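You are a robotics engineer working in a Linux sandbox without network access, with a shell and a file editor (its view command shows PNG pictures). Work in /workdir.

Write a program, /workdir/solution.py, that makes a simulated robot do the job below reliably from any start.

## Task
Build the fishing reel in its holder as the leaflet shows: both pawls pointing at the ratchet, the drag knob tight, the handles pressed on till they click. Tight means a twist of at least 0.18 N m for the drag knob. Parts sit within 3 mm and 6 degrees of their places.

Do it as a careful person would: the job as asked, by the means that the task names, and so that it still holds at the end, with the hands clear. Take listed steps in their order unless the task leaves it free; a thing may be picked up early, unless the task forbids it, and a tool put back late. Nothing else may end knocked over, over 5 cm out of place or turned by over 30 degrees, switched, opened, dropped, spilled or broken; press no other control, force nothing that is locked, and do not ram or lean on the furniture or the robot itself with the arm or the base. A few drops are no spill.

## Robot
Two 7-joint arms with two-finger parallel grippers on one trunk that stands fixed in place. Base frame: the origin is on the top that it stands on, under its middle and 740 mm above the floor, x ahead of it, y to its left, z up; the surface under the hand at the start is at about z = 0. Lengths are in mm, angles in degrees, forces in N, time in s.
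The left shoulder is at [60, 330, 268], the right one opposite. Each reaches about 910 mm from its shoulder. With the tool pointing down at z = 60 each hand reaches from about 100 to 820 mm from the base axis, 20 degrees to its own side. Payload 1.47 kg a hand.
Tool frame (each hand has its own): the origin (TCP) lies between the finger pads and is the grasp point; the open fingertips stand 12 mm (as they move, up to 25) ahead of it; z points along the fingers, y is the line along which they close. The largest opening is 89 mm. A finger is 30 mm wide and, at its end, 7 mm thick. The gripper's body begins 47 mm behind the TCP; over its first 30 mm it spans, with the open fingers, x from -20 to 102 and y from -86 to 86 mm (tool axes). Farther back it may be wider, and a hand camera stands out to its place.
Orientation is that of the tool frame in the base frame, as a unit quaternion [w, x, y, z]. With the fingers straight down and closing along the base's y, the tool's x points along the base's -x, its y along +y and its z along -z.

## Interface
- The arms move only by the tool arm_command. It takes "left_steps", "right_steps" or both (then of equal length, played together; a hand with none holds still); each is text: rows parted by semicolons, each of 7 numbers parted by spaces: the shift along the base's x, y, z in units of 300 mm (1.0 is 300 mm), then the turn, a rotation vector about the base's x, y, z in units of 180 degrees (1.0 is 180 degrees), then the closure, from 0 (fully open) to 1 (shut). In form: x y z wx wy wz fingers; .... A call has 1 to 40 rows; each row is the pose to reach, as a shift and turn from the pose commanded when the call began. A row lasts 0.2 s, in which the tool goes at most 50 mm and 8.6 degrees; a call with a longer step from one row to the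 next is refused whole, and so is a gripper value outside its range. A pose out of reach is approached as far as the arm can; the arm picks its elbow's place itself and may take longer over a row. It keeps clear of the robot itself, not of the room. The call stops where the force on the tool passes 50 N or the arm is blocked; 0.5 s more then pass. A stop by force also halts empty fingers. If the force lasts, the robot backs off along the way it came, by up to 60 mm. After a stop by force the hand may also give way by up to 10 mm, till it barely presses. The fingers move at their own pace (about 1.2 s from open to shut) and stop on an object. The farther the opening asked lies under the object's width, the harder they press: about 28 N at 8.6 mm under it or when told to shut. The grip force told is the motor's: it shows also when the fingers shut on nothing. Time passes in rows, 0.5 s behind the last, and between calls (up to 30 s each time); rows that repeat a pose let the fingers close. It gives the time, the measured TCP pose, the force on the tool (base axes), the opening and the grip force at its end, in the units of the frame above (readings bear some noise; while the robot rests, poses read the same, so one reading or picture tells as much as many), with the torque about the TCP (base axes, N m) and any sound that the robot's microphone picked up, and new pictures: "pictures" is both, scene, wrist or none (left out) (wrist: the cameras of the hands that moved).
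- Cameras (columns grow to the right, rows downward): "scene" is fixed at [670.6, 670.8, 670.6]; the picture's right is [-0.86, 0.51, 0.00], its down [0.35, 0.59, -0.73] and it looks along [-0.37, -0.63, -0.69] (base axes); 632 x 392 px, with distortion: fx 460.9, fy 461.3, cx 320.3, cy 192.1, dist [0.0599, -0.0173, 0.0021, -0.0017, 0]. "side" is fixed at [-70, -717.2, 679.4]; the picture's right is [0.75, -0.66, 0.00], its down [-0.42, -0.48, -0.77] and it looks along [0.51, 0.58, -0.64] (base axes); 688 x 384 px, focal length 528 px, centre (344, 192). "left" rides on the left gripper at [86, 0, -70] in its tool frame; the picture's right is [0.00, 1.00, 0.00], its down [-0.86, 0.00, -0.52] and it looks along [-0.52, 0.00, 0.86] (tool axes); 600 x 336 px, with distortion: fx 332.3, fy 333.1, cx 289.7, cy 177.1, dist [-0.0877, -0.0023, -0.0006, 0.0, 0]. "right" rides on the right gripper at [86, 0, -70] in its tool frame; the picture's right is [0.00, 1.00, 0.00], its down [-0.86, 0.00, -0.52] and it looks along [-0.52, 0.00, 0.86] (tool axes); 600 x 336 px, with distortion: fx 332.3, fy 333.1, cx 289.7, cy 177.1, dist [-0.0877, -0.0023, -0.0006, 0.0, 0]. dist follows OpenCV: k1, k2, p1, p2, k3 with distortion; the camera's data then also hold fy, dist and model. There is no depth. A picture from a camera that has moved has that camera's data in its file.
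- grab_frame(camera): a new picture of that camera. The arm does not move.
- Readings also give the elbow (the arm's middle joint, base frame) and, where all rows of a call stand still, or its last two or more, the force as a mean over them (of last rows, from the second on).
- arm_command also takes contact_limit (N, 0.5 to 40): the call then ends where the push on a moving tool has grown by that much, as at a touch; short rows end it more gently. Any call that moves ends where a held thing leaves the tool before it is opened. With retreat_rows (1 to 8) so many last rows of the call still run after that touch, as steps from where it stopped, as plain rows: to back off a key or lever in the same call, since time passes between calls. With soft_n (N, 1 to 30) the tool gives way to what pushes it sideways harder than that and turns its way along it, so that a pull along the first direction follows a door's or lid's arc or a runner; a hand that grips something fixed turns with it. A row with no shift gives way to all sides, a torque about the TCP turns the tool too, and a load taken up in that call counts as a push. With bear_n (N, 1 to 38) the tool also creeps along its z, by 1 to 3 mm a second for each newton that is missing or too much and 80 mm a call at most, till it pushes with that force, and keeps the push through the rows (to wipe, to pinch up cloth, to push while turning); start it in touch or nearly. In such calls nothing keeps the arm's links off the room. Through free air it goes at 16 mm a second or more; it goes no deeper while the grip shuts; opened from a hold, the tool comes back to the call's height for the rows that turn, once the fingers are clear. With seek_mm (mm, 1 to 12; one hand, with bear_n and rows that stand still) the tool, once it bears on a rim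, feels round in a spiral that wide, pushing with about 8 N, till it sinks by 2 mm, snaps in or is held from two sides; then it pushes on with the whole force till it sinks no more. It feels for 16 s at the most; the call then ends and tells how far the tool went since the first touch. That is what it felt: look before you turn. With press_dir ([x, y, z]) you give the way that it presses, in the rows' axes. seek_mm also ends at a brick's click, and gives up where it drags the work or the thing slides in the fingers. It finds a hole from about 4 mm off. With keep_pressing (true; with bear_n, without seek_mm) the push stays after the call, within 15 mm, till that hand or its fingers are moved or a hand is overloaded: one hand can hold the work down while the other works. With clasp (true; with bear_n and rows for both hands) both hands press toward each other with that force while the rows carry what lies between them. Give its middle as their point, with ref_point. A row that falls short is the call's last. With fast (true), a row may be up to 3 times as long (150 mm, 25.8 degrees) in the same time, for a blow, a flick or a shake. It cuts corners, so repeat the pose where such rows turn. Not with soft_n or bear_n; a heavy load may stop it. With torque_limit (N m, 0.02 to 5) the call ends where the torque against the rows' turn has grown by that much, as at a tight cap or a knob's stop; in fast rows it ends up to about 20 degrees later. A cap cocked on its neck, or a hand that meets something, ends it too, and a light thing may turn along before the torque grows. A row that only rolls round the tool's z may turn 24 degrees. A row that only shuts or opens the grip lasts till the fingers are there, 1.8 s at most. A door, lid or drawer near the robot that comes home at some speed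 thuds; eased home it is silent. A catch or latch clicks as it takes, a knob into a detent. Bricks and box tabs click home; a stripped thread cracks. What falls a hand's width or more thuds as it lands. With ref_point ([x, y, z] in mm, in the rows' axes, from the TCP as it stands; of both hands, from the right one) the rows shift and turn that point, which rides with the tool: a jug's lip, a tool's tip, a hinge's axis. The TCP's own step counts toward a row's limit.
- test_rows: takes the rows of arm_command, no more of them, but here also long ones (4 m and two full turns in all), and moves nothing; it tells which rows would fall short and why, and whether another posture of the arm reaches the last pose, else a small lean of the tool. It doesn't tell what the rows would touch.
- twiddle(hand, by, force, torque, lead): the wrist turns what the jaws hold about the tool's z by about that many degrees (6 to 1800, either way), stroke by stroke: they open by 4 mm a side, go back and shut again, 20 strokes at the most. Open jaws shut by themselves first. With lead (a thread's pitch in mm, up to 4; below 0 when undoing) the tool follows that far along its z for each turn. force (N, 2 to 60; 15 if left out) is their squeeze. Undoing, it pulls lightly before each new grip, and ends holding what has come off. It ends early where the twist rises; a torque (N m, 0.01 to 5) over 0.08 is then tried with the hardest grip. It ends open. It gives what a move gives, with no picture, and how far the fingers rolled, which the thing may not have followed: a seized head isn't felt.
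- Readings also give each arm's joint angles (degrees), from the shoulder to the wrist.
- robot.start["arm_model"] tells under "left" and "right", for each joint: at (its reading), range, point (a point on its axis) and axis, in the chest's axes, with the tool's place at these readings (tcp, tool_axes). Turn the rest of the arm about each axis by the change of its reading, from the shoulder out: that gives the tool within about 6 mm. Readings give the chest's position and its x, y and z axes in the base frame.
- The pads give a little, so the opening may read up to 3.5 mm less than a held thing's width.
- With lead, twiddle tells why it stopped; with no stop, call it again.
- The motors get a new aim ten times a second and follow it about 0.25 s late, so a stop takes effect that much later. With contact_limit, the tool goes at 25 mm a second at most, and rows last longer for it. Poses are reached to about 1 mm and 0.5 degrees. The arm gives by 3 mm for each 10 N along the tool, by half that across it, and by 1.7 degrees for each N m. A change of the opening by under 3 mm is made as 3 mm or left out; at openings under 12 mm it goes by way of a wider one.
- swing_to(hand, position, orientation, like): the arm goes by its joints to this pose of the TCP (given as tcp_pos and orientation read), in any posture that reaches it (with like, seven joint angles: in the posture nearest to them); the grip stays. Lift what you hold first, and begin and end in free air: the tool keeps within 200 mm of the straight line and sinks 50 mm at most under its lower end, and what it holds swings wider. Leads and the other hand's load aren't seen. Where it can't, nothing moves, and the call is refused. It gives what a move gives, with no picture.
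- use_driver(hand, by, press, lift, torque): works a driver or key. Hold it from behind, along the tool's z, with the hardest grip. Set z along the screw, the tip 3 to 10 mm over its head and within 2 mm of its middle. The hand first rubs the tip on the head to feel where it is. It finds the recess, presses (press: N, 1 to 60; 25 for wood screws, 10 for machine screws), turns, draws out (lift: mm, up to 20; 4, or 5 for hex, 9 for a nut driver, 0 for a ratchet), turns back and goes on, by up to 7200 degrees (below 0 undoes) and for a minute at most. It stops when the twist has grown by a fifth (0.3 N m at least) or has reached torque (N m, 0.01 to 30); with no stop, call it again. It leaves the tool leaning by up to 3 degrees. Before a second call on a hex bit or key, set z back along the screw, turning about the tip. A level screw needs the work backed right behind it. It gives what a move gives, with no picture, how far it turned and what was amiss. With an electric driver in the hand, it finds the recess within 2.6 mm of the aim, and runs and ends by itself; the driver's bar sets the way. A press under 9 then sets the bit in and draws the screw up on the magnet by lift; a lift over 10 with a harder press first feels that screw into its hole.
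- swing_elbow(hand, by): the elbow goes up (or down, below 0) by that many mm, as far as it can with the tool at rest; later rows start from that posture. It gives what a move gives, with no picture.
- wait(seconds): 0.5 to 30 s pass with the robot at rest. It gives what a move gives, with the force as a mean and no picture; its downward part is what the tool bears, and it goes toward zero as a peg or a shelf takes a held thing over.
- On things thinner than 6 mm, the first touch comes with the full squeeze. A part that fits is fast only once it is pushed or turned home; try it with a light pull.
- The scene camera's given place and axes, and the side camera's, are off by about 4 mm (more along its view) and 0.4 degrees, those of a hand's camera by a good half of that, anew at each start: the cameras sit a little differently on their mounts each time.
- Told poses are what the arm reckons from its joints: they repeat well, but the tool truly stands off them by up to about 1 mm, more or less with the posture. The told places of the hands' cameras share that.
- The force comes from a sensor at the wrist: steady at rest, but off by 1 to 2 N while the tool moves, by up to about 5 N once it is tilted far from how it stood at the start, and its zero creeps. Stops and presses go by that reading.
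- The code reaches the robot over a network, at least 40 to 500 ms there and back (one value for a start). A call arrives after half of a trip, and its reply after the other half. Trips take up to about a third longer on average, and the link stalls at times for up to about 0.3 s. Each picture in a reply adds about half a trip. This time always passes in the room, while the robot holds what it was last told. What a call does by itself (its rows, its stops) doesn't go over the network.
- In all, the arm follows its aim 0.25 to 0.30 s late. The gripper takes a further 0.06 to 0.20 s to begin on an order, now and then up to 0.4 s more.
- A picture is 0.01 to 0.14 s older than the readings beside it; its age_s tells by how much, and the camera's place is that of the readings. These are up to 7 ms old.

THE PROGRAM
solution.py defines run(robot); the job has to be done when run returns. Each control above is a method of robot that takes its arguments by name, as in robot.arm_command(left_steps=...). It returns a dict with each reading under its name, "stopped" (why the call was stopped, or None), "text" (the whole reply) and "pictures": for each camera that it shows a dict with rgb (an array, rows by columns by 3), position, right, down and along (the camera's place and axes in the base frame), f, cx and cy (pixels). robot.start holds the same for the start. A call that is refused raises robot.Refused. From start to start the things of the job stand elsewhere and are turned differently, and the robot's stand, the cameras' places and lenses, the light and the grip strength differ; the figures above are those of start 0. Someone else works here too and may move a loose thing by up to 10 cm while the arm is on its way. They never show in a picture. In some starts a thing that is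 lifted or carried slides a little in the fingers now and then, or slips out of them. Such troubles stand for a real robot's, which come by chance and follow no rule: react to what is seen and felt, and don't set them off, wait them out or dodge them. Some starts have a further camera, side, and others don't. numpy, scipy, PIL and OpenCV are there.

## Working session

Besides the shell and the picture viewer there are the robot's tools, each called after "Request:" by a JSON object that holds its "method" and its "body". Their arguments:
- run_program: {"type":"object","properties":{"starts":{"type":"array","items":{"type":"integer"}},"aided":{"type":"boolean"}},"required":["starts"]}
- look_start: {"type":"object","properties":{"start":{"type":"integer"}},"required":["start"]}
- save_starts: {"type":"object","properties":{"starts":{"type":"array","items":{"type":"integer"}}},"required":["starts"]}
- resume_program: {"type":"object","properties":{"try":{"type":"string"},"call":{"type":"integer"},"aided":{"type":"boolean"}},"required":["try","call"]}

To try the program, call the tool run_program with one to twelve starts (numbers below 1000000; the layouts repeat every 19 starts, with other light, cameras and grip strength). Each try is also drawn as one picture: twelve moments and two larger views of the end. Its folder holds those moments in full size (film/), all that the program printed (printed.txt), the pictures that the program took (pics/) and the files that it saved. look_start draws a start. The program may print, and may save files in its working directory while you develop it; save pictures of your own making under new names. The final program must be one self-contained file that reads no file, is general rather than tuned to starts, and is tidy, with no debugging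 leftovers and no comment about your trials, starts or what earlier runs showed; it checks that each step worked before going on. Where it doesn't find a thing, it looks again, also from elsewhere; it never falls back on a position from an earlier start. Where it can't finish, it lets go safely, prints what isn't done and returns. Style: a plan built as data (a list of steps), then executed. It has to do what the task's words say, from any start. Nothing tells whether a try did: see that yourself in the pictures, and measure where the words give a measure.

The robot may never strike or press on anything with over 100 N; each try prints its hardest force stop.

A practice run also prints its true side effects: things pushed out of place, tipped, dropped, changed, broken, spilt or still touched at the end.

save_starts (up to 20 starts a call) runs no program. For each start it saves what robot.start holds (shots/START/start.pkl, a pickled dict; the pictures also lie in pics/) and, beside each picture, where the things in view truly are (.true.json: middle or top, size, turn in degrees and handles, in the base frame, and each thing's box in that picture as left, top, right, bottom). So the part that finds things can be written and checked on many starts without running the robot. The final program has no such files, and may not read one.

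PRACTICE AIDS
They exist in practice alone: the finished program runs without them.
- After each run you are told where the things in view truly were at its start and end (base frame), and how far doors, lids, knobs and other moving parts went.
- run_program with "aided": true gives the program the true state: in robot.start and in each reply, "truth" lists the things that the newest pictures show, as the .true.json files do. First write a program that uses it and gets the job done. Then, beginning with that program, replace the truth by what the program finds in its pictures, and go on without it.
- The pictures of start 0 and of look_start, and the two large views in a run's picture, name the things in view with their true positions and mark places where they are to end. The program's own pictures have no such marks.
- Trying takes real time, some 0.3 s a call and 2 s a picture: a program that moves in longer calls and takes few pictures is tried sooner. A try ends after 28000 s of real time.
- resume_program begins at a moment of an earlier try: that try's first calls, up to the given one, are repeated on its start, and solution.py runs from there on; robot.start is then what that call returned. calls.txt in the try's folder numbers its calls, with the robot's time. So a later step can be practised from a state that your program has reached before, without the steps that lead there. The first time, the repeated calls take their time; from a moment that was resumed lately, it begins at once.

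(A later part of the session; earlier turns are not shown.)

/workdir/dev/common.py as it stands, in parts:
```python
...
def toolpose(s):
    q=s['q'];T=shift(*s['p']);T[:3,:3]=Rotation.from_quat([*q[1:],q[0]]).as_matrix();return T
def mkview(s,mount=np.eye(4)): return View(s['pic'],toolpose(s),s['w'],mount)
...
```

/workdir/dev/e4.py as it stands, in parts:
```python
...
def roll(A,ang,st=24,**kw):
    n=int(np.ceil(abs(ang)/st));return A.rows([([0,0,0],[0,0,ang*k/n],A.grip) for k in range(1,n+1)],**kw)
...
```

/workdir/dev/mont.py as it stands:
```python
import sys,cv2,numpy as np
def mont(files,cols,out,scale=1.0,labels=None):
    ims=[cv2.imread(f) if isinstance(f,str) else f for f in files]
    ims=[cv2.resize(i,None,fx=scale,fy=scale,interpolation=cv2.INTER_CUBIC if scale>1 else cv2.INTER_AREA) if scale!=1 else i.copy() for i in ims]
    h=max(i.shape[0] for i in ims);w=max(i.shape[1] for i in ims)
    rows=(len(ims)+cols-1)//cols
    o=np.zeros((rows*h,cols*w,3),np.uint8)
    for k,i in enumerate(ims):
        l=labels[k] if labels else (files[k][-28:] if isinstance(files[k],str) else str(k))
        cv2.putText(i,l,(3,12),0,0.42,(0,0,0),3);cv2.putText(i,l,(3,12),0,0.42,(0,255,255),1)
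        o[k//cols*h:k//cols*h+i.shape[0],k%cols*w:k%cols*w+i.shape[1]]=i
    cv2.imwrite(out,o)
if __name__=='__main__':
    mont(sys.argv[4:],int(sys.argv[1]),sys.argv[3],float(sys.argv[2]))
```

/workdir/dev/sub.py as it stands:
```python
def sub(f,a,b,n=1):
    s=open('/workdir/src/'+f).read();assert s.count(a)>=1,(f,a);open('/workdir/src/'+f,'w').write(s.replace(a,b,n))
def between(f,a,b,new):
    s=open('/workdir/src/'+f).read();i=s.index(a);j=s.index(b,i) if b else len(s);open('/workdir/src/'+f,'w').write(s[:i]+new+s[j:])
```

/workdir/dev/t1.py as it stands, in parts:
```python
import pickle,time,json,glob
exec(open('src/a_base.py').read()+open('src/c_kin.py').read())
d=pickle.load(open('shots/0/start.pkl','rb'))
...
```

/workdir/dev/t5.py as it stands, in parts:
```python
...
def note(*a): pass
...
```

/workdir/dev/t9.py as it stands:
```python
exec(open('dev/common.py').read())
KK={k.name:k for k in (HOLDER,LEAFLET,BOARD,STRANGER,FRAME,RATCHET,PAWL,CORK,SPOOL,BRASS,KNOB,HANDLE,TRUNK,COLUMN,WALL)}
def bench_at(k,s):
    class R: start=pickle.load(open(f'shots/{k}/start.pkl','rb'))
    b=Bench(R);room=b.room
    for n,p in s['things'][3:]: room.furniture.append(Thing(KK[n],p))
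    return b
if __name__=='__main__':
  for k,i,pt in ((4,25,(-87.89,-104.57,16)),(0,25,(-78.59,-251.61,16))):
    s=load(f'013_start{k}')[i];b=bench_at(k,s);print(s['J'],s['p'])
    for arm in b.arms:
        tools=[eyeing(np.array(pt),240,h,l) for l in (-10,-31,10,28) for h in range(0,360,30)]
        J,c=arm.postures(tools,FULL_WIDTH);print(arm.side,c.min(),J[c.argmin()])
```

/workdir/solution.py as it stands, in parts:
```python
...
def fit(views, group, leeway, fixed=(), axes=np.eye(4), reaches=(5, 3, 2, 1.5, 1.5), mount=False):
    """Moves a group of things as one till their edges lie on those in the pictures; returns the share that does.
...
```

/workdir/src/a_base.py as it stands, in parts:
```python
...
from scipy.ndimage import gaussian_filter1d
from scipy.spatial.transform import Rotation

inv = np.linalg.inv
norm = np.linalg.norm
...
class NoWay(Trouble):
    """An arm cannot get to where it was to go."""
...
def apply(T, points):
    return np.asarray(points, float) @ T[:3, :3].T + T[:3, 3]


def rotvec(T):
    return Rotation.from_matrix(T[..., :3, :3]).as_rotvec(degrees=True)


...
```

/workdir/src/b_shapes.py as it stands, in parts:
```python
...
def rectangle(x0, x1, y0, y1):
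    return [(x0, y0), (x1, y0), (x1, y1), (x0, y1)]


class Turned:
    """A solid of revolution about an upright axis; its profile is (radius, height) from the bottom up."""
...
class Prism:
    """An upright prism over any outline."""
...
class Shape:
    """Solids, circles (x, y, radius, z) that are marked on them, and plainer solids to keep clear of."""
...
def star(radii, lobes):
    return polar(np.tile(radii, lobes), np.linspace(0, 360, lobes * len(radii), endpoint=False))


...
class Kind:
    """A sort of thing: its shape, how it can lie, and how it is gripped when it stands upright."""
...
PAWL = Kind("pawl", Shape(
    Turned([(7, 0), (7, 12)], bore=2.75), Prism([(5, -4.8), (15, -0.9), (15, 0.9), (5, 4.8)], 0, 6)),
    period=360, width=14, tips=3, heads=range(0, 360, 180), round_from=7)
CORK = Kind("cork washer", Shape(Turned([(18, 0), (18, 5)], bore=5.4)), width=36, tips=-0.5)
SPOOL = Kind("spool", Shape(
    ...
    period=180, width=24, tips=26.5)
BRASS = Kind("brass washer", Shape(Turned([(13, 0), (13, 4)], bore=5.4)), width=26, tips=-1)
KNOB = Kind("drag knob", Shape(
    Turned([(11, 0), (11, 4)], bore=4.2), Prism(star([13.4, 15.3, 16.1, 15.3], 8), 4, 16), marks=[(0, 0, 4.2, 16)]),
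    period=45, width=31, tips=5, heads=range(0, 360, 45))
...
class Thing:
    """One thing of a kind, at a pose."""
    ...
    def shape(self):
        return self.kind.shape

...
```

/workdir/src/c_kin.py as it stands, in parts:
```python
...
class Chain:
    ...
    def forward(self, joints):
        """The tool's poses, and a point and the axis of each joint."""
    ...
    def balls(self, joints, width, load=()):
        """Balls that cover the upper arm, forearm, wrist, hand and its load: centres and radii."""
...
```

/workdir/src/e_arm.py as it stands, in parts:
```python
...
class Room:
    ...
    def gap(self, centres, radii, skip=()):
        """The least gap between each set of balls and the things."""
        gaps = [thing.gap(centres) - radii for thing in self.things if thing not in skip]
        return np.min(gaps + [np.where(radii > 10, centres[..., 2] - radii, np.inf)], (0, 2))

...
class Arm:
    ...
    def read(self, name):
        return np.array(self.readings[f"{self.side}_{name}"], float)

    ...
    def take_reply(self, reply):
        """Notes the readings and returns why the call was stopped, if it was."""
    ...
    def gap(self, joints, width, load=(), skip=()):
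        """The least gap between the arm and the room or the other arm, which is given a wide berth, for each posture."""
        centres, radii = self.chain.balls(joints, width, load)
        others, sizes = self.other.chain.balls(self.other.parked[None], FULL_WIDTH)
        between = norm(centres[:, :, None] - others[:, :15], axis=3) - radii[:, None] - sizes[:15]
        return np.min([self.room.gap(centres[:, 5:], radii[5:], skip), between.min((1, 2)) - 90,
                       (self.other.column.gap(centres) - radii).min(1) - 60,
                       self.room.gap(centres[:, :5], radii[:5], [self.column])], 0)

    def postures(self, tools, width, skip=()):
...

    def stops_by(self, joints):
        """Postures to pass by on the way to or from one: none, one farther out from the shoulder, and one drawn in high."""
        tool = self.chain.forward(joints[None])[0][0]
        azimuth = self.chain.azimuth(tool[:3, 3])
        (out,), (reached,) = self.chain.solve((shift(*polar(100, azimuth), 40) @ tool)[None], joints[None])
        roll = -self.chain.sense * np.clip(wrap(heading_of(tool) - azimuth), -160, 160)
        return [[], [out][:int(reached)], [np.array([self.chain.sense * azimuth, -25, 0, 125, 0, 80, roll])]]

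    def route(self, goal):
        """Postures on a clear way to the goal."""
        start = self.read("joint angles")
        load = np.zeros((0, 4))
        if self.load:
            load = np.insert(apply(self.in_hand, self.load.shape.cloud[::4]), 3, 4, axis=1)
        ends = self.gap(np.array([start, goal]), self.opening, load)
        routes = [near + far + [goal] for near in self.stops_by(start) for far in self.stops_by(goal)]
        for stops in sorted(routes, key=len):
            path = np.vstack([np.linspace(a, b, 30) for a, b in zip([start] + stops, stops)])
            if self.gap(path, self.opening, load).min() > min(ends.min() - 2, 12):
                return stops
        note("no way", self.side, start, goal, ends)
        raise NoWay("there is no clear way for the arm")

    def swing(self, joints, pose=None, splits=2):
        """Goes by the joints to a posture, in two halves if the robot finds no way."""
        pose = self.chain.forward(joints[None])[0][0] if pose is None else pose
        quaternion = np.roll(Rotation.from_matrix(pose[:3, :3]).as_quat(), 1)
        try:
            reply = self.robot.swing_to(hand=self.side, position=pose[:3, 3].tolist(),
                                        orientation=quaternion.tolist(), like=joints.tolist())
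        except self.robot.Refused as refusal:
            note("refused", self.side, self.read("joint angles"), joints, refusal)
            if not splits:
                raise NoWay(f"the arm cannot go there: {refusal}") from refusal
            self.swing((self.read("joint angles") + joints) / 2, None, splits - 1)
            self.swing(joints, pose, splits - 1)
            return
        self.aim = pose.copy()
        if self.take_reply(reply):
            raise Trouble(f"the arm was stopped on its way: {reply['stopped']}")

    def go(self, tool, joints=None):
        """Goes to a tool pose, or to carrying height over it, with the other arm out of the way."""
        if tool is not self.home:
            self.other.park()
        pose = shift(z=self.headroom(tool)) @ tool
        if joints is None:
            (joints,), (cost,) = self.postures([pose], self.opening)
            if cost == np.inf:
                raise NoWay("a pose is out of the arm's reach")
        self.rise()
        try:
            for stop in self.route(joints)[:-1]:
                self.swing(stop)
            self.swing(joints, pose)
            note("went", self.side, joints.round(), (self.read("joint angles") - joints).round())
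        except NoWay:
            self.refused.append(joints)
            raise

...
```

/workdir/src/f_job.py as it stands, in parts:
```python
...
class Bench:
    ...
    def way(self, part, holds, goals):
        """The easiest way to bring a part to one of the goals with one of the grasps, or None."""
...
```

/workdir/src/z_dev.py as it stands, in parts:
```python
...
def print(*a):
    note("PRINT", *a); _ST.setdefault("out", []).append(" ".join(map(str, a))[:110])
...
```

View /workdir/dev/o.png

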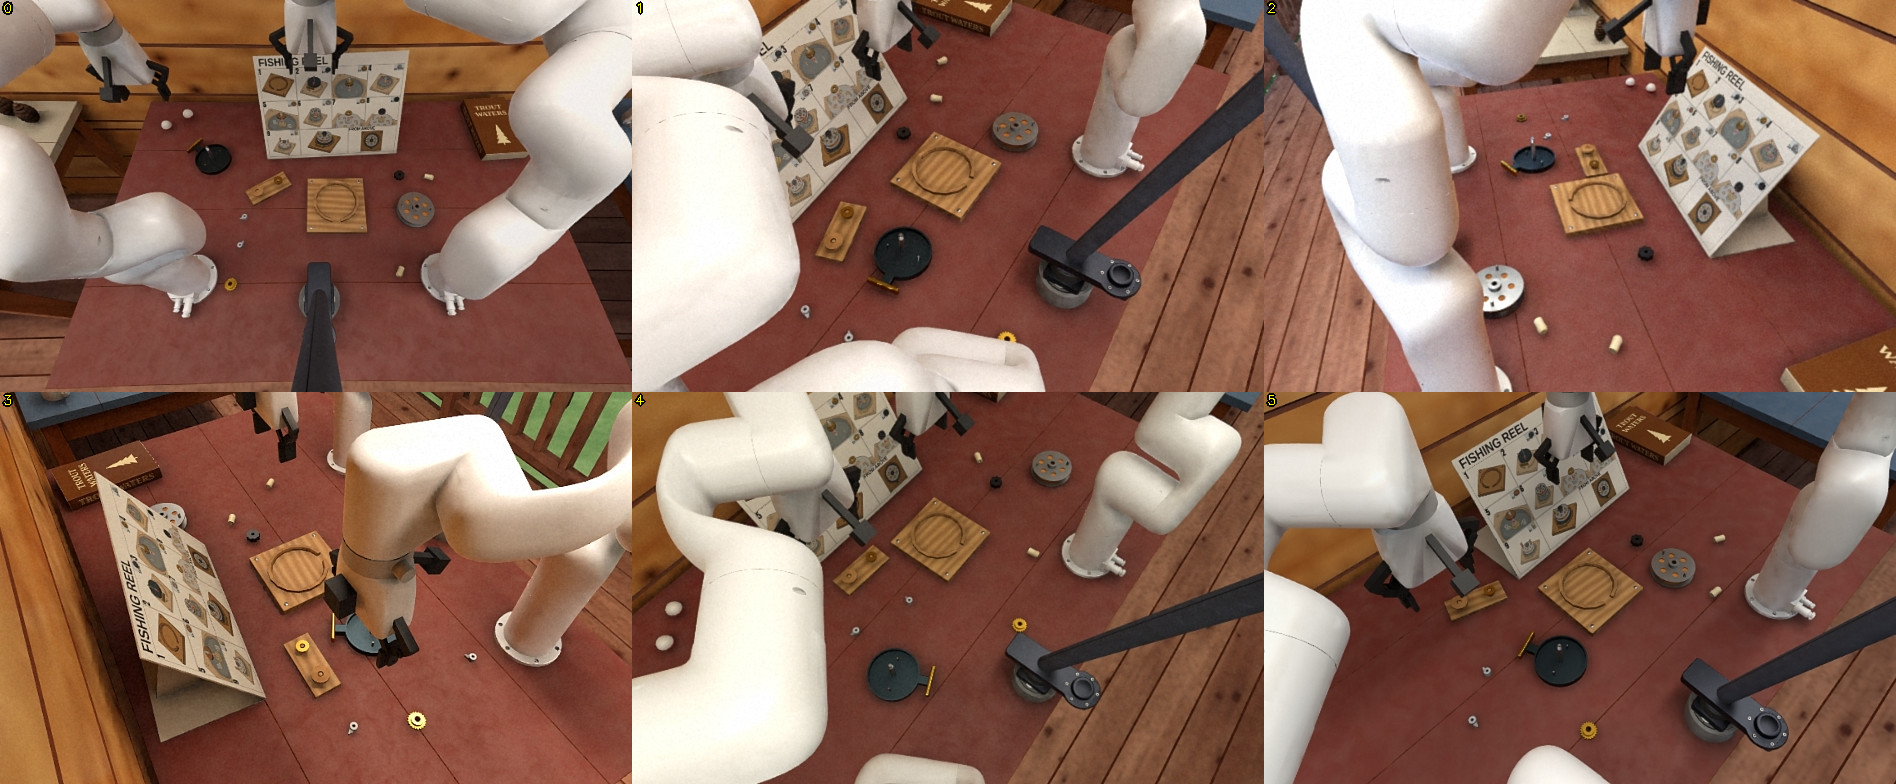

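```bash
cd /workdir && cat > /tmp/p2.py <<'E'
exec(open('dev/sub.py').read())
between('e_arm.py','TRUNK = ','WALL = ','''TRUNK = Kind("trunk", Shape(Turned([(62, 0), (62, 120)]), Prism(rectangle(-200, 25, -28, 28), 120, 700)))
COLUMN = Kind("arm's column", Shape(Turned([(68, 0), (68, 15)]), Turned([(60, 15), (60, 340)])))
''')
sub('e_arm.py','''                       (self.other.column.gap(centres) - radii).min(1) - 60,
''','''                       (self.other.column.gap(centres) - radii).min(1) - 60,
                       (self.column.gap(centres) - radii)[:, 5:15].min(1) - 42,
''')
E
python3 /tmp/p2.py; (DBG=1 python3 dev/t5.py 0 1 2 4 5 8 > /tmp/a.txt & DBG=1 python3 dev/t5.py 9 10 11 14 15 18 > /tmp/b.txt; wait); cat /tmp/a.txt /tmp/b.txt | cut -c1-170
```

```text
0 780 fra:r0/0r11 rat:l0/0r11 paw:l0/45r11 paw:l0/0r11 cor:l0/0r11 spo:rF75/0r11 bra:l0/0r11 dra:r0/0r11 han:rF36/2r11 han:r86/5r11 3
1 730 fra:l0/0r11 rat:r0/0r11 paw:l0/0r11 paw:l3/0r11 cor:l0/0r11 spo:r3/0r11 bra:l0/0r11 dra:l0/0r11 han:rF72/3r12 han:r111/2r11 3
2 778 fra:r0/0r11 rat:l0/0r11 paw:r0/0r11 paw:l0/0r11 cor:l0/0r11 spo:r0/0r11 bra:l0/0r11 dra:r0/0r11 han:r113/0r11 han:r86/1r11 3
4 772 fra:r0/0r11 rat:r0/0r11 paw:lF70/0r11 paw:l0/0r11 cor:l0/0r11 spo:rF68/0r11 bra:l0/0r11 dra:r0/0r11 han:r104/1r11 han:r105/1r11 3
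5 775 fra:r0/0r11 rat:lF150/0r11 paw:l0/29r11 paw:l0/0r11 cor:l0/0r11 spo:r0/0r11 bra:l0/0r11 dra:r0/0r11 han:r110/1r11 han:r0/0r11ASIDE0 7
8 ratchet [284.  317.    6.5] [-69. -44.   0. 137.   0.  87. -69.] [ 71.  50.  -0.  58.   0.  72. 104.] [91.17 25.68]
    0 0 21 10.0 10.0 ('leaflet', 25) [32. 24. -0. 80.  0. 76. 56.]
    0 0 21 10.0 10.0 ('leaflet', 25) [32. 24. -0. 80.  0. 76. 56.]
    0 1 45 10.0 86.0 ('trunk', 7) [ 71.  14.  -0.  90.   0.  76. 104.]
    1 0 49 -18.0 -18.0 ('leaflet', 26) [23. 25. -0. 78.  0. 77. 44.]
    1 0 49 -18.0 -18.0 ('leaflet', 26) [23. 25. -0. 78.  0. 77. 44.]
    1 1 75 10.0 86.0 ('trunk', 7) [ 71.  14.  -0.  90.   0.  76. 104.]
    1 0 48 -18.0 -18.0 ('leaflet', 26) [18. 22. -0. 83.  0. 75. 38.]
    1 0 48 -18.0 -18.0 ('leaflet', 26) [18. 22. -0. 83.  0. 75. 38.]
    1 1 75 10.0 86.0 ('trunk', 7) [ 71.  14.  -0.  90.   0.  76. 104.]
8 732 fra:l0/0r11 rat:r0/0rX1 paw:lF121/0r11 paw:l28/0r11 cor:l0/0r11 spo:rF52/0r11 bra:l0/0r11 dra:r0/0r11 han:r0/0r11 han:r0/0r11ASIDE0 7
9 ratchet [ 45.  229.    6.5] [-69. -44.  -0. 137.  -0.  87. -69.] [  78.   19.   -3.  140. -171.  -71.    3.] [91.04 18.29]
    0 0 16 -17.0 -17.0 ('leaflet', 21) [ 12.  -9.  -2. 139. -94.  -0. -29.]
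    0 1 28 -3.0 -3.0 ('trunk', 34) [  76.   23.   -1.  119. -162.  -79.    6.]
    0 1 41 -93.0 -20.0 ('trunk', 12) [ 89.  -8.  -1. 131. -65.  23. -92.]
    1 0 47 -20.0 -20.0 ('leaflet', 23) [  17.    1.   -2.  130. -100.   -6.  -27.]
    1 1 43 -16.0 -16.0 ('wall', 30) [ -2.  -1.  -0. 117. -75.  10. -34.]
    1 1 71 -93.0 -20.0 ('trunk', 12) [ 89.  -8.  -1. 131. -65.  23. -92.]
    1 0 46 -20.0 -20.0 ('leaflet', 25) [ 12.  -1.  -2. 133. -94.  -3. -29.]
    1 1 43 -9.0 -9.0 ('wall', 19) [ -2.  -2.  -0. 122. -75.   6. -34.]
    1 1 71 -93.0 -20.0 ('trunk', 12) [ 89.  -8.  -1. 131. -65.  23. -92.]
9 handle [  72.   -214.      8.18] [-69. -44.   0. 137.  -0.  87. -69.] [147.  -1. -21. 152. 162. -62. -14.] [91.05 26.  ]
    0 0 25 -27.0 -27.0 ('trunk', 11) [117.  -7. -18. 150. 140. -41. -22.]
    0 1 33 -75.0 -75.0 ('trunk', 11) [139.   7. -26. 135. 160. -68. -28.]
    0 1 39 -69.0 -47.0 ('trunk', 11) [105. -18.  -7. 134.  50.  36.  74.]
    1 0 55 -41.0 -41.0 ('trunk', 11) [117.  -4. -18. 147. 140. -41. -22.]
    1 1 63 -75.0 -75.0 ('trunk', 11) [139.   7. -26. 135. 160. -68. -28.]
    1 1 69 -69.0 -47.0 ('trunk', 11) [105. -18.  -7. 134.  50.  36.  74.]
    1 0 55 -36.0 -36.0 ('trunk', 11) [117.  -4. -18. 149. 140. -42. -22.]
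    1 1 63 -75.0 -75.0 ('trunk', 11) [139.   7. -26. 135. 160. -68. -28.]
    1 1 69 -69.0 -47.0 ('trunk', 11) [105. -18.  -7. 134.  50.  36.  74.]
9 handle [  72.   -214.      8.18] [147.  -1. -21. 152. 162. -62. -14.] [ 94.   9. -24. 140. 160. -62. -24.] [26.   77.12]
    0 0 15 -53.0 -53.0 ('trunk', 11) [120.   4. -22. 146. 161. -62. -19.]
    0 1 10 -73.0 -73.0 ('trunk', 11) [126.   6. -23. 140. 162. -65. -23.]
    0 1 9 -47.0 -47.0 ('trunk', 11) [114.  -9. -14. 144. 112. -18.  25.]
    1 0 26 -75.0 -75.0 ('trunk', 11) [139.   7. -26. 135. 160. -68. -28.]
    1 1 26 -75.0 -75.0 ('trunk', 11) [139.   7. -26. 135. 160. -68. -28.]
    1 1 26 -75.0 -75.0 ('trunk', 11) [139.   7. -26. 135. 160. -68. -28.]
    1 0 39 -86.0 42.0 ('trunk', 11) [ 89. -15.  -7. 130.  50.  36.  71.]
    1 1 37 -89.0 49.0 ('trunk', 10) [ 86. -14.  -6. 123.  39.  44.  76.]
    1 1 20 -69.0 -47.0 ('trunk', 11) [105. -18.  -7. 134.  50.  36.  74.]
9 688 fra:l0/0r12 rat:lF32/F43rX1ASIDE50 paw:lF50/20r11ASIDE15 paw:r43/0r11 cor:l0/0r11 spo:rF80/0r11 bra:l0/0r11 dra:r0/0r11 han:rF59/F64rXXASIDE35 han:r114/1r11 16
10 778 fra:l0/0r11 rat:l0/0r11 paw:lF49/19r11ASIDE15 paw:l0/0r11 cor:l0/0r11 spo:r0/0r12 bra:l0/0r11 dra:r0/0r11 han:rF118/1r12 han:r98/1r12 5
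11 772 fra:l0/0r11 rat:r0/0r11 paw:l0/0r11 paw:r7/8r21 cor:l0/0r11 spo:r0/0r11 bra:l0/0r11 dra:r0/0r11 han:r119/3r11 han:r0/0r11ASIDE0 6
14 ratchet [315.  358.    6.5] [  93.   17. -110.  139. -159.  -49.  107.] [ 52.  -1.  -0. 135.  -0.  46. 112.] [97.38 25.08]
    0 0 13 -18.0 -18.0 ('leaflet', 21) [ 74.   9. -60. 137. -88.  -6. 109.]
    0 1 15 -24.0 -24.0 ('leaflet', 49) [ 71.  15. -53. 124. -77.   6. 109.]
    0 1 12 -22.0 -22.0 ('leaflet', 48) [ 76.  -0. -64. 133. -93.   5. 109.]
    1 0 44 -24.0 -24.0 ('leaflet', 30) [ 54.  15. -42. 125. -75. -11. 104.]
    1 1 41 -46.0 -46.0 ('leaflet', 35) [ 54.  24. -51. 114. -90. -18. 103.]
    1 1 38 -24.0 -24.0 ('leaflet', 33) [  55.   15.  -59.  118. -106.  -24.  102.]
    1 0 9 10.0 10.0 ('leaflet', 17) [  62.    4.  -76.  135. -109.   -9.   59.]
    1 1 9 10.0 10.0 ('leaflet', 17) [  62.    4.  -76.  135. -109.   -9.   59.]
    1 1 9 10.0 10.0 ('leaflet', 17) [  62.    4.  -76.  135. -109.   -9.   59.]
14 handle [ 262.   -318.      8.18] [ 88.  19. -34. 143. 151. -61. -25.] [  1.   3.   0. 130.   1.  85.   1.] [ 88.5  117.25]
    0 0 16 -20.0 -20.0 ('leaflet', 25) [ 40.  10. -15. 136.  68.  20. -11.]
    0 1 22 -37.0 -37.0 ('leaflet', 17) [ 22.  18.  -8. 113.  37.  59.  -5.]
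    0 1 12 -6.0 -6.0 ('leaflet', 25) [ 52.   1. -20. 136.  89.  -2. -14.]
    1 0 46 -27.0 -27.0 ('leaflet', 33) [ 34.  13. -16. 127.  67.  17. -18.]
    1 1 47 -46.0 -46.0 ('leaflet', 53) [ 32.  21. -15. 112.  62.  30. -16.]
    1 1 44 1.0 1.0 ('leaflet', 37) [ 40.   0. -19. 125.  77.   5. -20.]
    1 0 11 -1.0 -1.0 ('leaflet', 25) [ 57.   2. -21. 136.  94.  -7.  18.]
    1 1 11 -1.0 -1.0 ('leaflet', 25) [ 57.   2. -21. 136.  94.  -7.  18.]
    1 1 11 -1.0 -1.0 ('leaflet', 25) [ 57.   2. -21. 136.  94.  -7.  18.]
14 730 fra:r0/0r11 rat:lF151/0r1X paw:lF83/0r11 paw:l24/2r11ASIDE25 cor:l0/0r11 spo:r0/0r11 bra:l0/0r11 dra:r0/0r11 han:rF83/1r1X han:r111/1r11 5
15 780 fra:r0/0r11 rat:rF168/0r12 paw:r0/0r11 paw:l0/0r11 cor:l0/0r11 spo:r7/0r11 bra:r0/0r11 dra:r0/0r11 han:rF32/1r22 han:rF115/2r11 3
18 spool [ 120.  -142.    18.5] [  19.  -23.   42.  151. -160.  -49.   43.] [ 51.  11.  -0. 119.   0.  49.  36.] [51.22 25.68]
    0 0 4 -18.0 -18.0 ('trunk', 17) [  23.  -18.   36.  146. -138.  -35.   42.]
    0 1 9 -14.0 95.0 ('trunk', 12) [  29.   -7.   29.  132. -110.  -14.   40.]
    0 1 4 -6.0 -6.0 ('trunk', 17) [  23.  -23.   36.  147. -138.  -31.   42.]
    1 0 40 -55.0 82.0 ("arm's column", 17) [   6.   -1.   56.  124. -112.  -19.   51.]
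    1 1 38 -65.0 91.0 ("arm's column", 25) [   1.    2.   61.  117. -124.  -22.   53.]
    1 1 39 -52.0 60.0 ('trunk', 12) [   4.  -13.   59.  126. -118.  -13.   52.]
    1 0 5 -18.0 -18.0 ('trunk', 17) [  28.  -23.   34.  146. -132.  -26.   16.]
    1 1 5 -18.0 -18.0 ('trunk', 17) [  28.  -23.   34.  146. -132.  -26.   16.]
    1 1 5 -18.0 -18.0 ('trunk', 17) [  28.  -23.   34.  146. -132.  -26.   16.]
18 775 fra:r0/0r11 rat:l9/0r11 paw:l4/0r11 paw:l0/16r11 cor:l0/0r11 spo:rF82/0r1X bra:l0/0r11 dra:r0/0r11 han:l2/2r11 han:rF119/1r11 3
```

```bash
cd /workdir && cat > /tmp/p3.py <<'E'
exec(open('dev/sub.py').read())
sub('e_arm.py','[:, 5:15].min(1) - 42','[:, 12:15].min(1) - 42')
sub('a_base.py','from scipy.spatial','from scipy.sparse.csgraph import dijkstra\nfrom scipy.spatial')
between('e_arm.py','    def stops_by(','    def go(','''    def route(self, goal):
        """Postures on a short, clear way to the goal, picked from some that are strewn about the direct one."""
        start = self.read("joint angles")
        load = np.zeros((0, 4))
        if self.load:
            load = np.insert(apply(self.in_hand, self.load.shape.cloud[::4]), 3, 4, axis=1)

        def gaps(joints):
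            centres, radii = self.chain.balls(joints, self.opening, load)
            return np.minimum(self.gap(joints, self.opening, load), (centres[..., 2] - radii).min(1) - 70)

        random = np.random.default_rng(len(self.refused))
        stops = start + random.uniform(0, 1, (300, 1)) * (goal - start)
        stops += random.normal((0, -15, 0, -8, 0, 0, 0), (30, 20, 15, 15, 25, 20, 20), (300, 7))
        stops = np.clip(stops, self.chain.low + 15, np.minimum(self.chain.high - 15, 155))
        stops = np.vstack([start, goal, stops[gaps(stops) > 45][:80]])
        needed = min(gaps(stops[:2]).min() - 2, 15)
        lengths = norm(stops[:, None] - stops, axis=2) + 60
        for _ in range(150):
            distance, onward = dijkstra(lengths, indices=1, return_predecessors=True)
            if distance[0] == np.inf:
                break
            path = [0]
            while path[-1] != 1:
                path.append(onward[path[-1]])
            blocked = [(a, b) for a, b in zip(path, path[1:]) if gaps(np.linspace(stops[a], stops[b], 30)).min() < needed]
            if not blocked:
                return stops[path[1:]]
            for a, b in blocked:
                lengths[a, b] = lengths[b, a] = np.inf
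        note("no way", self.side, start, goal, needed)
        raise NoWay("there is no clear way for the arm")

    def swing(self, joints, pose=None, splits=3):
        """Goes by the joints to a posture: in two halves if the tool would swing wide or the robot finds no way."""
        start = self.read("joint angles")
        tools = self.chain.forward(np.linspace(start, joints, 9))[0]
        track = tools[:, :3, 3]
        wide = (norm(track - np.linspace(track[0], track[-1], 9), axis=1).max() > 170
                or track[:, 2].min() < track[[0, -1], 2].min() - 35)
        pose = tools[-1] if pose is None else pose
        reply = None
        if not (wide and splits):
            quaternion = np.roll(Rotation.from_matrix(pose[:3, :3]).as_quat(), 1)
            try:
                reply = self.robot.swing_to(hand=self.side, position=pose[:3, 3].tolist(),
                                            orientation=quaternion.tolist(), like=joints.tolist())
            except self.robot.Refused as refusal:
                note("refused", self.side, start, joints, refusal)
                if not splits:
                    raise NoWay(f"the arm cannot go there: {refusal}") from refusal
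        if reply is None:
            self.swing((start + joints) / 2, None, splits - 1)
            self.swing(joints, pose, splits - 1)
            return
        self.aim = pose.copy()
        if self.take_reply(reply):
            raise NoWay(f"the arm was stopped on its way: {reply['stopped']}")
        note("went", self.side, joints.round(), (self.read("joint angles") - joints).round())

''')
sub('e_arm.py','''            note("went", self.side, joints.round(), (self.read("joint angles") - joints).round())
        except''','        except')
E
python3 /tmp/p3.py; (python3 dev/t5.py 0 1 2 4 5 8 > /tmp/a.txt & python3 dev/t5.py 9 10 11 14 15 18 > /tmp/b.txt; wait); cat /tmp/a.txt /tmp/b.txt | cut -c1-170
```

```text
0 780 fra:l19/0r11 rat:l0/0r11 paw:l0/45r11 paw:l0/0r11 cor:l0/0r11 spo:rF75/0r11 bra:l0/0r11 dra:r0/0r11 han:rF36/2r12 han:r86/5r11 3
1 730 fra:l0/0r11 rat:l42/0r11 paw:l0/0r11 paw:l3/0r11 cor:l0/0r11 spo:r3/0r11 bra:l0/0r11 dra:l0/0r11 han:rF72/3r22 han:r111/2r11 4
2 778 fra:l33/0r11 rat:l0/0r11 paw:r0/0r11 paw:l0/0r11 cor:l0/0r11 spo:r0/0r11 bra:l0/0r11 dra:r0/0r11 han:r113/0r11 han:r86/1r12 3
4 772 fra:l0/0r11 rat:r0/0r11 paw:lF70/0r11 paw:l0/0r11 cor:l0/0r11 spo:rF68/0r11 bra:l0/0r11 dra:r0/0r11 han:r104/1r11 han:r105/1r11 4
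5 775 fra:r0/0r11 rat:l14/0r11 paw:l0/29r11 paw:l0/0r11 cor:l0/0r11 spo:r0/0r11 bra:l0/0r11 dra:r0/0r11 han:r110/1r11 han:r0/0r11ASIDE0 9
8 732 fra:l0/0r11 rat:r0/0r21 paw:lF121/0r11 paw:l28/0r11 cor:l0/0r11 spo:rF52/0r11 bra:l0/0r11 dra:r0/0r11 han:r0/0r11 han:r0/0r11ASIDE0 8
9 688 fra:l0/0r12 rat:l13/2r22ASIDE35 paw:lF50/13r11ASIDE15 paw:r43/0r11 cor:l0/0r11 spo:rF80/0r11 bra:l0/0r11 dra:r0/0r11 han:r63/25r11ASIDE35 han:r114/1r11 18
10 778 fra:l0/0r11 rat:l0/0r11 paw:lF49/19r11ASIDE15 paw:l0/0r11 cor:l0/0r11 spo:r0/0r12 bra:l0/0r11 dra:r0/0r11 han:rF118/1r22 han:r98/1r12 7
11 772 fra:l0/0r11 rat:l9/0r11 paw:l0/0r11 paw:r7/8r22 cor:l0/0r11 spo:r0/0r11 bra:l0/0r11 dra:r0/0r11 han:r119/3r11 han:r0/0r11ASIDE0 7
14 730 fra:l24/0r11 rat:l16/0r11 paw:lF83/0r11 paw:l24/2r11ASIDE25 cor:l0/0r11 spo:r0/0r11 bra:l0/0r11 dra:r0/0r11 han:rF83/1r22 han:r111/1r11 6
15 780 fra:l34/0r11 rat:r19/0r11 paw:r0/0r11 paw:l0/0r11 cor:l0/0r11 spo:r7/0r11 bra:r0/0r11 dra:r0/0r11 han:rF32/1r22 han:rF115/2r11 4
18 775 fra:r0/0r11 rat:l9/0r11 paw:l4/0r11 paw:l0/16r11 cor:l0/0r11 spo:rF82/0r12 bra:l0/0r11 dra:r0/0r11 han:l2/2r12 han:rF119/1r12 4
```

```bash
cd /workdir && cat > /tmp/p4.py <<'E'
exec(open('dev/sub.py').read())
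sub('b_shapes.py','Turned([(7, 0), (7, 12)], bore=2.75), Prism([(5, -4.8), (15, -0.9), (15, 0.9), (5, 4.8)], 0, 6))','Turned([(6.9, 0), (6.9, 12)], bore=2.75), Prism([(5, -4.7), (14.8, -0.9), (14.8, 0.9), (5, 4.7)], 0, 6))')
sub('b_shapes.py','Turned([(18, 0), (18, 5)], bore=5.4)','Turned([(17.85, 0), (17.85, 5)], bore=5.4)')
sub('b_shapes.py','Turned([(13, 0), (13, 4)], bore=5.4)','Turned([(12.87, 0), (12.87, 4)], bore=5.4)')
sub('b_shapes.py','star([13.4, 15.3, 16.1, 15.3], 8)','star([13.3, 15.2, 16.0, 15.2], 8)')
E
python3 /tmp/p4.py; cat > dev/t15.py <<'E'
exec(open('dev/t9.py').read().split("if __name__")[0])
import re,collections
D=collections.defaultdict(list)
for run in sorted(glob.glob(f'runs/{sys.argv[1]}_start*')):
    S=pickle.load(open(run+'/shots.pkl','rb'));log=open(run+'/log.txt').read();prev=None;o=[]
    for i,sh in re.findall(r'#(\d+) c\d+ load .*?\] (\d\.\d+)',log):
        s=S[int(i)];v=mkview(s,s['mount']);reel=[Thing(KK[n],p.copy()) for n,p in s['reel']];P0=s['load'][1];kd=KK[s['load'][0]]
        t=Thing(kd,P0.copy());b=fit([v],[t],(0.7,0.3,0.2,0,0,2*bool(kd.period)),reel,v.tool,(3,2,1.5,1.5))
        ld=Thing(kd,P0.copy());a=fit([v],[ld],(1,0.3,2,0.3,3,5*bool(kd.period)),reel,v.tool,(9,7,5,3,2,1.5,1.5))
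        mv=lambda ld:apply(inv(v.tool),ld.middle)-apply(inv(v.tool),apply(P0,kd.shape.middle))
        d=(inv(v.tool)@ld.pose@inv(inv(v.tool)@P0));m=mv(ld)
        D[kd.name].append([b,a-b,*m,*rotvec(d)[1:],mv(t)[0]])
        if a-b>.06 or np.abs(mv(t)).max()>.7: print(run[-7:],i,kd.name,'%.2f->%.2f'%(b,a),mv(t).round(1),m.round(1),rotvec(d).round(1))
for k,x in D.items(): print(k,len(x),np.median(x,0),np.std(x,0))
E
python3 dev/t15.py 016
```

```text
_start0 23 frame 0.69->0.72 [-0.3 -0.7  0.6] [-0.3 -0.8  0.9] [-0.1 -0.1  0.1]
_start0 24 frame 0.22->0.64 [ 0.  -0.3  0.4] [-0.3  1.4 -0.2] [-0.2 -0.1 -0.5]
_start0 25 frame 0.69->0.69 [-0.2  1.4 -0.2] [-0.2  1.3 -0.3] [-0.2  0.1 -0.7]
_start0 45 pawl 0.80->0.88 [ 0.1 -0.4  0.1] [-0.8 -0.4  1. ] [-0.  -0.4 -0.1]
start10 47 frame 0.43->0.73 [ 0.5 -0.2  0. ] [-0.7 -0.1  1.9] [ 0.1  2.8 -0.8]
start10 48 frame 0.40->0.72 [0.4 0.4 0.1] [-0.7  0.4  1.9] [0.2 2.9 0.2]
start10 49 frame 0.43->0.75 [-0.1  0.4 -0. ] [-1.1  0.4  1.3] [-0.1  3.  -2.1]
start13 23 frame 0.52->0.52 [1.1 0.5 0.2] [1.  0.5 0.4] [-0.1  0.1 -0.5]
start13 26 frame 0.54->0.54 [-0.9 -0.8 -0.1] [-0.9 -0.8 -0.1] [-0.1  0.  -0.1]
start13 39 ratchet 0.50->0.49 [0.7 0.8 0. ] [0.2 0.4 0.5] [ 0.  -0.1 -9.1]
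start13 44 ratchet 0.63->0.65 [-0.3  0.9  0. ] [-0.4  0.9  0.2] [0.1 0.7 0.6]
start13 63 cork washer 0.86->0.90 [0.4 1.  0.2] [-0.1  1.   0.8] [ 0.  -0.2  0. ]
start13 70 spool 0.71->0.83 [-0.7  0.4  0.9] [-0.9  0.5  1.5] [-0.1  0.3  0.1]
start13 71 spool 0.83->0.85 [-0.7  0.9  0.2] [-0.7  0.9  0.2] [-0.1  0.2 -0.1]
start13 77 brass washer 0.87->0.94 [0.2 0.5 0.1] [-0.7  0.5  1.1] [ 0.  -0.6 -0. ]
start13 78 brass washer 0.84->0.84 [-0.8  0.  -0.1] [-0.7  0.  -0.2] [ 0.  -0.2 -0. ]
start13 95 handle 0.68->0.82 [-0.   0.4  0.1] [-1.1  0.3  1.1] [-0.   1.4  0. ]
start13 96 handle 0.63->0.73 [-0.5 -0.   0. ] [-0.8 -0.1  0.3] [-0.   1.7  0. ]
start14 23 frame 0.74->0.77 [-0.3  0.1  0.7] [-0.4  0.1  1.1] [-0.1  0.   0.2]
start15 31 ratchet 0.67->0.68 [ 0.7 -0.2  0.1] [ 0.3 -0.2  0.6] [-0.   0.2  4.2]
start15 37 pawl 0.84->0.89 [ 0.8 -0.1  0.1] [-0.2 -0.2  1.2] [-0.  -0.5  0.1]
start15 44 pawl 0.71->0.72 [-0.8  0.2 -0. ] [-1.   0.2  0.2] [-0.   0.1  0.8]
start15 50 cork washer 0.72->0.79 [ 0.1 -0.1  0.1] [-0.6 -0.1  1.1] [ 0.  -0.3  0. ]
start15 51 cork washer 0.76->0.79 [-0.3  0.8  0.1] [-0.6  0.8  0.4] [ 0.  0. -0.]
start15 57 spool 0.80->0.82 [-0.2  0.3  0.8] [-0.3  0.3  1. ] [0.  0.  0.3]
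start15 59 spool 0.56->0.84 [-0.2 -0.2  0.3] [-0.3 -0.2  0.4] [ 0.2 -0.   6.7]
_start4 44 ratchet 0.63->0.65 [-0.9  0.1 -0. ] [-0.3  0.1 -0.6] [0.  1.2 0.7]
_start4 49 pawl 0.82->0.82 [-0.8  0.1 -0.1] [-0.5  0.1 -0.5] [-0. -0. -0.]
_start8 34 frame 0.71->0.85 [-0.1 -0.   0.9] [-0.2  0.1  1.6] [ 0.2 -0.1  0. ]
_start8 45 ratchet 0.53->0.60 [0.4 0.2 0.1] [-0.3  0.2  1.1] [0.  0.7 0.2]
frame 27 [ 0.69  0.01 -0.12  0.08  0.28  0.05 -0.01 -0.  ] [0.17 0.12 0.45 0.51 0.64 0.92 0.46 0.4 ]
ratchet 18 [ 0.63  0.02 -0.11  0.03  0.35  0.49  1.01  0.02] [0.05 0.02 0.2  0.34 0.41 0.32 2.92 0.43]
pawl 24 [ 0.76  0.01 -0.12  0.04  0.2  -0.11  0.    0.12] [0.27 0.02 0.28 0.23 0.46 0.26 0.5  0.39]
cork washer 9 [ 0.81  0.02 -0.09 -0.    0.63 -0.19  0.    0.1 ] [0.04 0.02 0.3  0.44 0.32 0.3  0.   0.25]
spool 9 [ 0.82  0.02 -0.36  0.08  0.41  0.01  0.03 -0.35] [0.11 0.09 0.37 0.4  0.48 0.14 2.16 0.34]
brass washer 6 [ 0.86  0.01 -0.44  0.09  0.43 -0.28 -0.    0.13] [0.04 0.02 0.24 0.25 0.38 0.2  0.   0.36]
drag knob 6 [ 0.84  0.01 -0.1  -0.09  0.21 -0.19  0.07  0.04] [0.07 0.01 0.26 0.25 0.32 0.14 0.15 0.3 ]
handle 4 [ 0.71  0.06 -0.65  0.13  0.32  1.01  0.   -0.18] [0.06 0.05 0.55 0.17 0.36 0.56 0.   0.39]
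```

```bash
cd /workdir && cat > /tmp/t.py <<'E'
exec(open('dev/common.py').read())
S=load('016_start13')
for i in list(range(22,28))+list(range(60,66))+[70,71,77,78]:
    s=S[i];T=toolpose(s);p=s['pic'];c=apply(inv(T),np.array(p['position']));print(i,s['side'],c.round(2),s['load'] and s['load'][0],s['p'],p.get('age_s'), np.round(np.array(p['along'])@T[:3,:3],4)*100)
print(p.keys())
E
python3 /tmp/t.py; grep -n "cork" runs/016_start13/log.txt | cut -c1-200
```

```text
22 left [ 84.91   0.03 -69.99] frame [282.8, 107.1, 170.4] 0.045 [-51.88   0.16  85.49]
23 left [ 85.8    0.44 -70.1 ] frame [324.1, -101.2, 170.7] 0.026 [-51.67   0.2   85.62]
24 left [ 85.7    0.66 -70.  ] frame [325.3, -99.6, 90.4] 0.045 [-51.56   0.11  85.68]
25 left [ 85.81   0.83 -70.09] frame [324.9, -99.5, 86.9] 0.017 [-51.7   -0.12  85.61]
26 left [ 85.04  -0.44 -69.95] frame [478.5, 380.8, 170.9] 0.038 [-51.87   0.15  85.5 ]
27 left [ 85.28  -0.16 -69.93] None [468.0, 379.9, 186.1] 0.044 [-51.77   0.25  85.56]
60 right [ 85.02  -0.3  -69.95] None [409.1, 120.5, 161.5] 0.047 [-51.75   0.06  85.56]
61 left [ 85.43   0.45 -70.13] None [404.5, 161.2, 135.3] 0.016 [-51.74   0.22  85.58]
62 left [ 85.68   0.48 -70.13] None [404.3, 162.3, 84.1] 0.038 [-51.71   0.15  85.6 ]
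63 left [ 85.24   0.8  -69.93] cork washer [404.7, 161.7, 135.8] 0.017 [-51.69   0.13  85.6 ]
64 left [ 85.51   1.17 -70.2 ] cork washer [323.9, -102.4, 135.1] 0.048 [-51.5   -0.07  85.72]
65 left [ 85.71   0.77 -69.96] cork washer [325.7, -101.4, 120.5] 0.049 [-51.76  -0.06  85.55]
70 left [ 85.95   0.36 -69.94] spool [248.9, -283.9, 162.6] 0.042 [-51.53  -0.04  85.7 ]
71 left [ 85.6    0.74 -70.22] spool [325.1, -100.4, 163.1] 0.023 [-51.61   0.3   85.65]
77 left [ 85.1    0.34 -69.4 ] brass washer [324.3, -102.3, 135.1] 0.035 [-51.96   0.28  85.44]
78 left [ 85.1    0.34 -70.9 ] brass washer [324.3, -100.8, 118.4] 0.046 [-51.83   0.15  85.52]
dict_keys(['position', 'right', 'down', 'along', 'f', 'cx', 'cy', 'fy', 'dist', 'model', 'age_s', 'rgb'])
54: 198.5 #34 c149 recognise [ 462.5 -150.4   16. ] [[drag knob[462.12 -148.63 0.00 y8.8 t0.0] 0.66] [cork washer[458.07 -147.97 0.00 y0.0 t0.0] 0.23] [ratchet[461.18 -147.00 0.00 y0.1 t0.0] 0.17]] 0.
56: 208.3 #36 c156 recognise [ 32.1 155.1  16. ] [[ratchet[35.17 152.38 0.00 y6.2 t0.0] 0.53] [drag knob[36.70 153.06 0.00 y14.7 t0.0] 0.38] [cork washer[32.38 152.25 0.00 y0.0 t0.0] 0.27]] 0.90
63: 250.3 #41 c178 recognise [200.13  39.76  16.  ] [[ratchet[199.90 39.27 0.00 y9.5 t0.0] 0.55] [drag knob[200.27 37.44 0.00 y29.7 t0.0] 0.43] [cork washer[199.01 40.93 0.00 y0.0 t0.0] 0.28]] 0.91
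102: 362.5 #59 c248 STEP put the cork washer on the frame 0
106: 374.8 #61 c255 pick look cork washer[404.49 162.17 20.00 y107.5 t0.0] 0.59
107: 377.7 #62 c257 pick look cork washer[404.60 162.26 20.00 y107.5 t0.0] 0.63
109: 384.6 #63 c262 load cork washer[403.83 161.49 110.95 y107.5 t0.0] 0.71 [0.31 0.86 0.15]
110: 386.1 #64 c264 load cork washer[322.75 -102.50 110.10 y74.5 t0.2] 0.72 [0.33 0.28 0.14]
113: 387.4 #65 c266 load cork washer[324.80 -101.42 95.42 y74.5 t0.3] 0.76 [-0.15 -0.25  0.08]
114: 397.8 #65 c270 lowered cork washer 0 [0 0] -0.19 56 [0.  0.1 0.5] [-0.42 -0.5 ]
117: 405.6 #66 c275 check cork washer[325.06 -101.04 32.92 y74.5 t0.0] 0.92 [-0.09 -0.06 -0.08] -0.22
```

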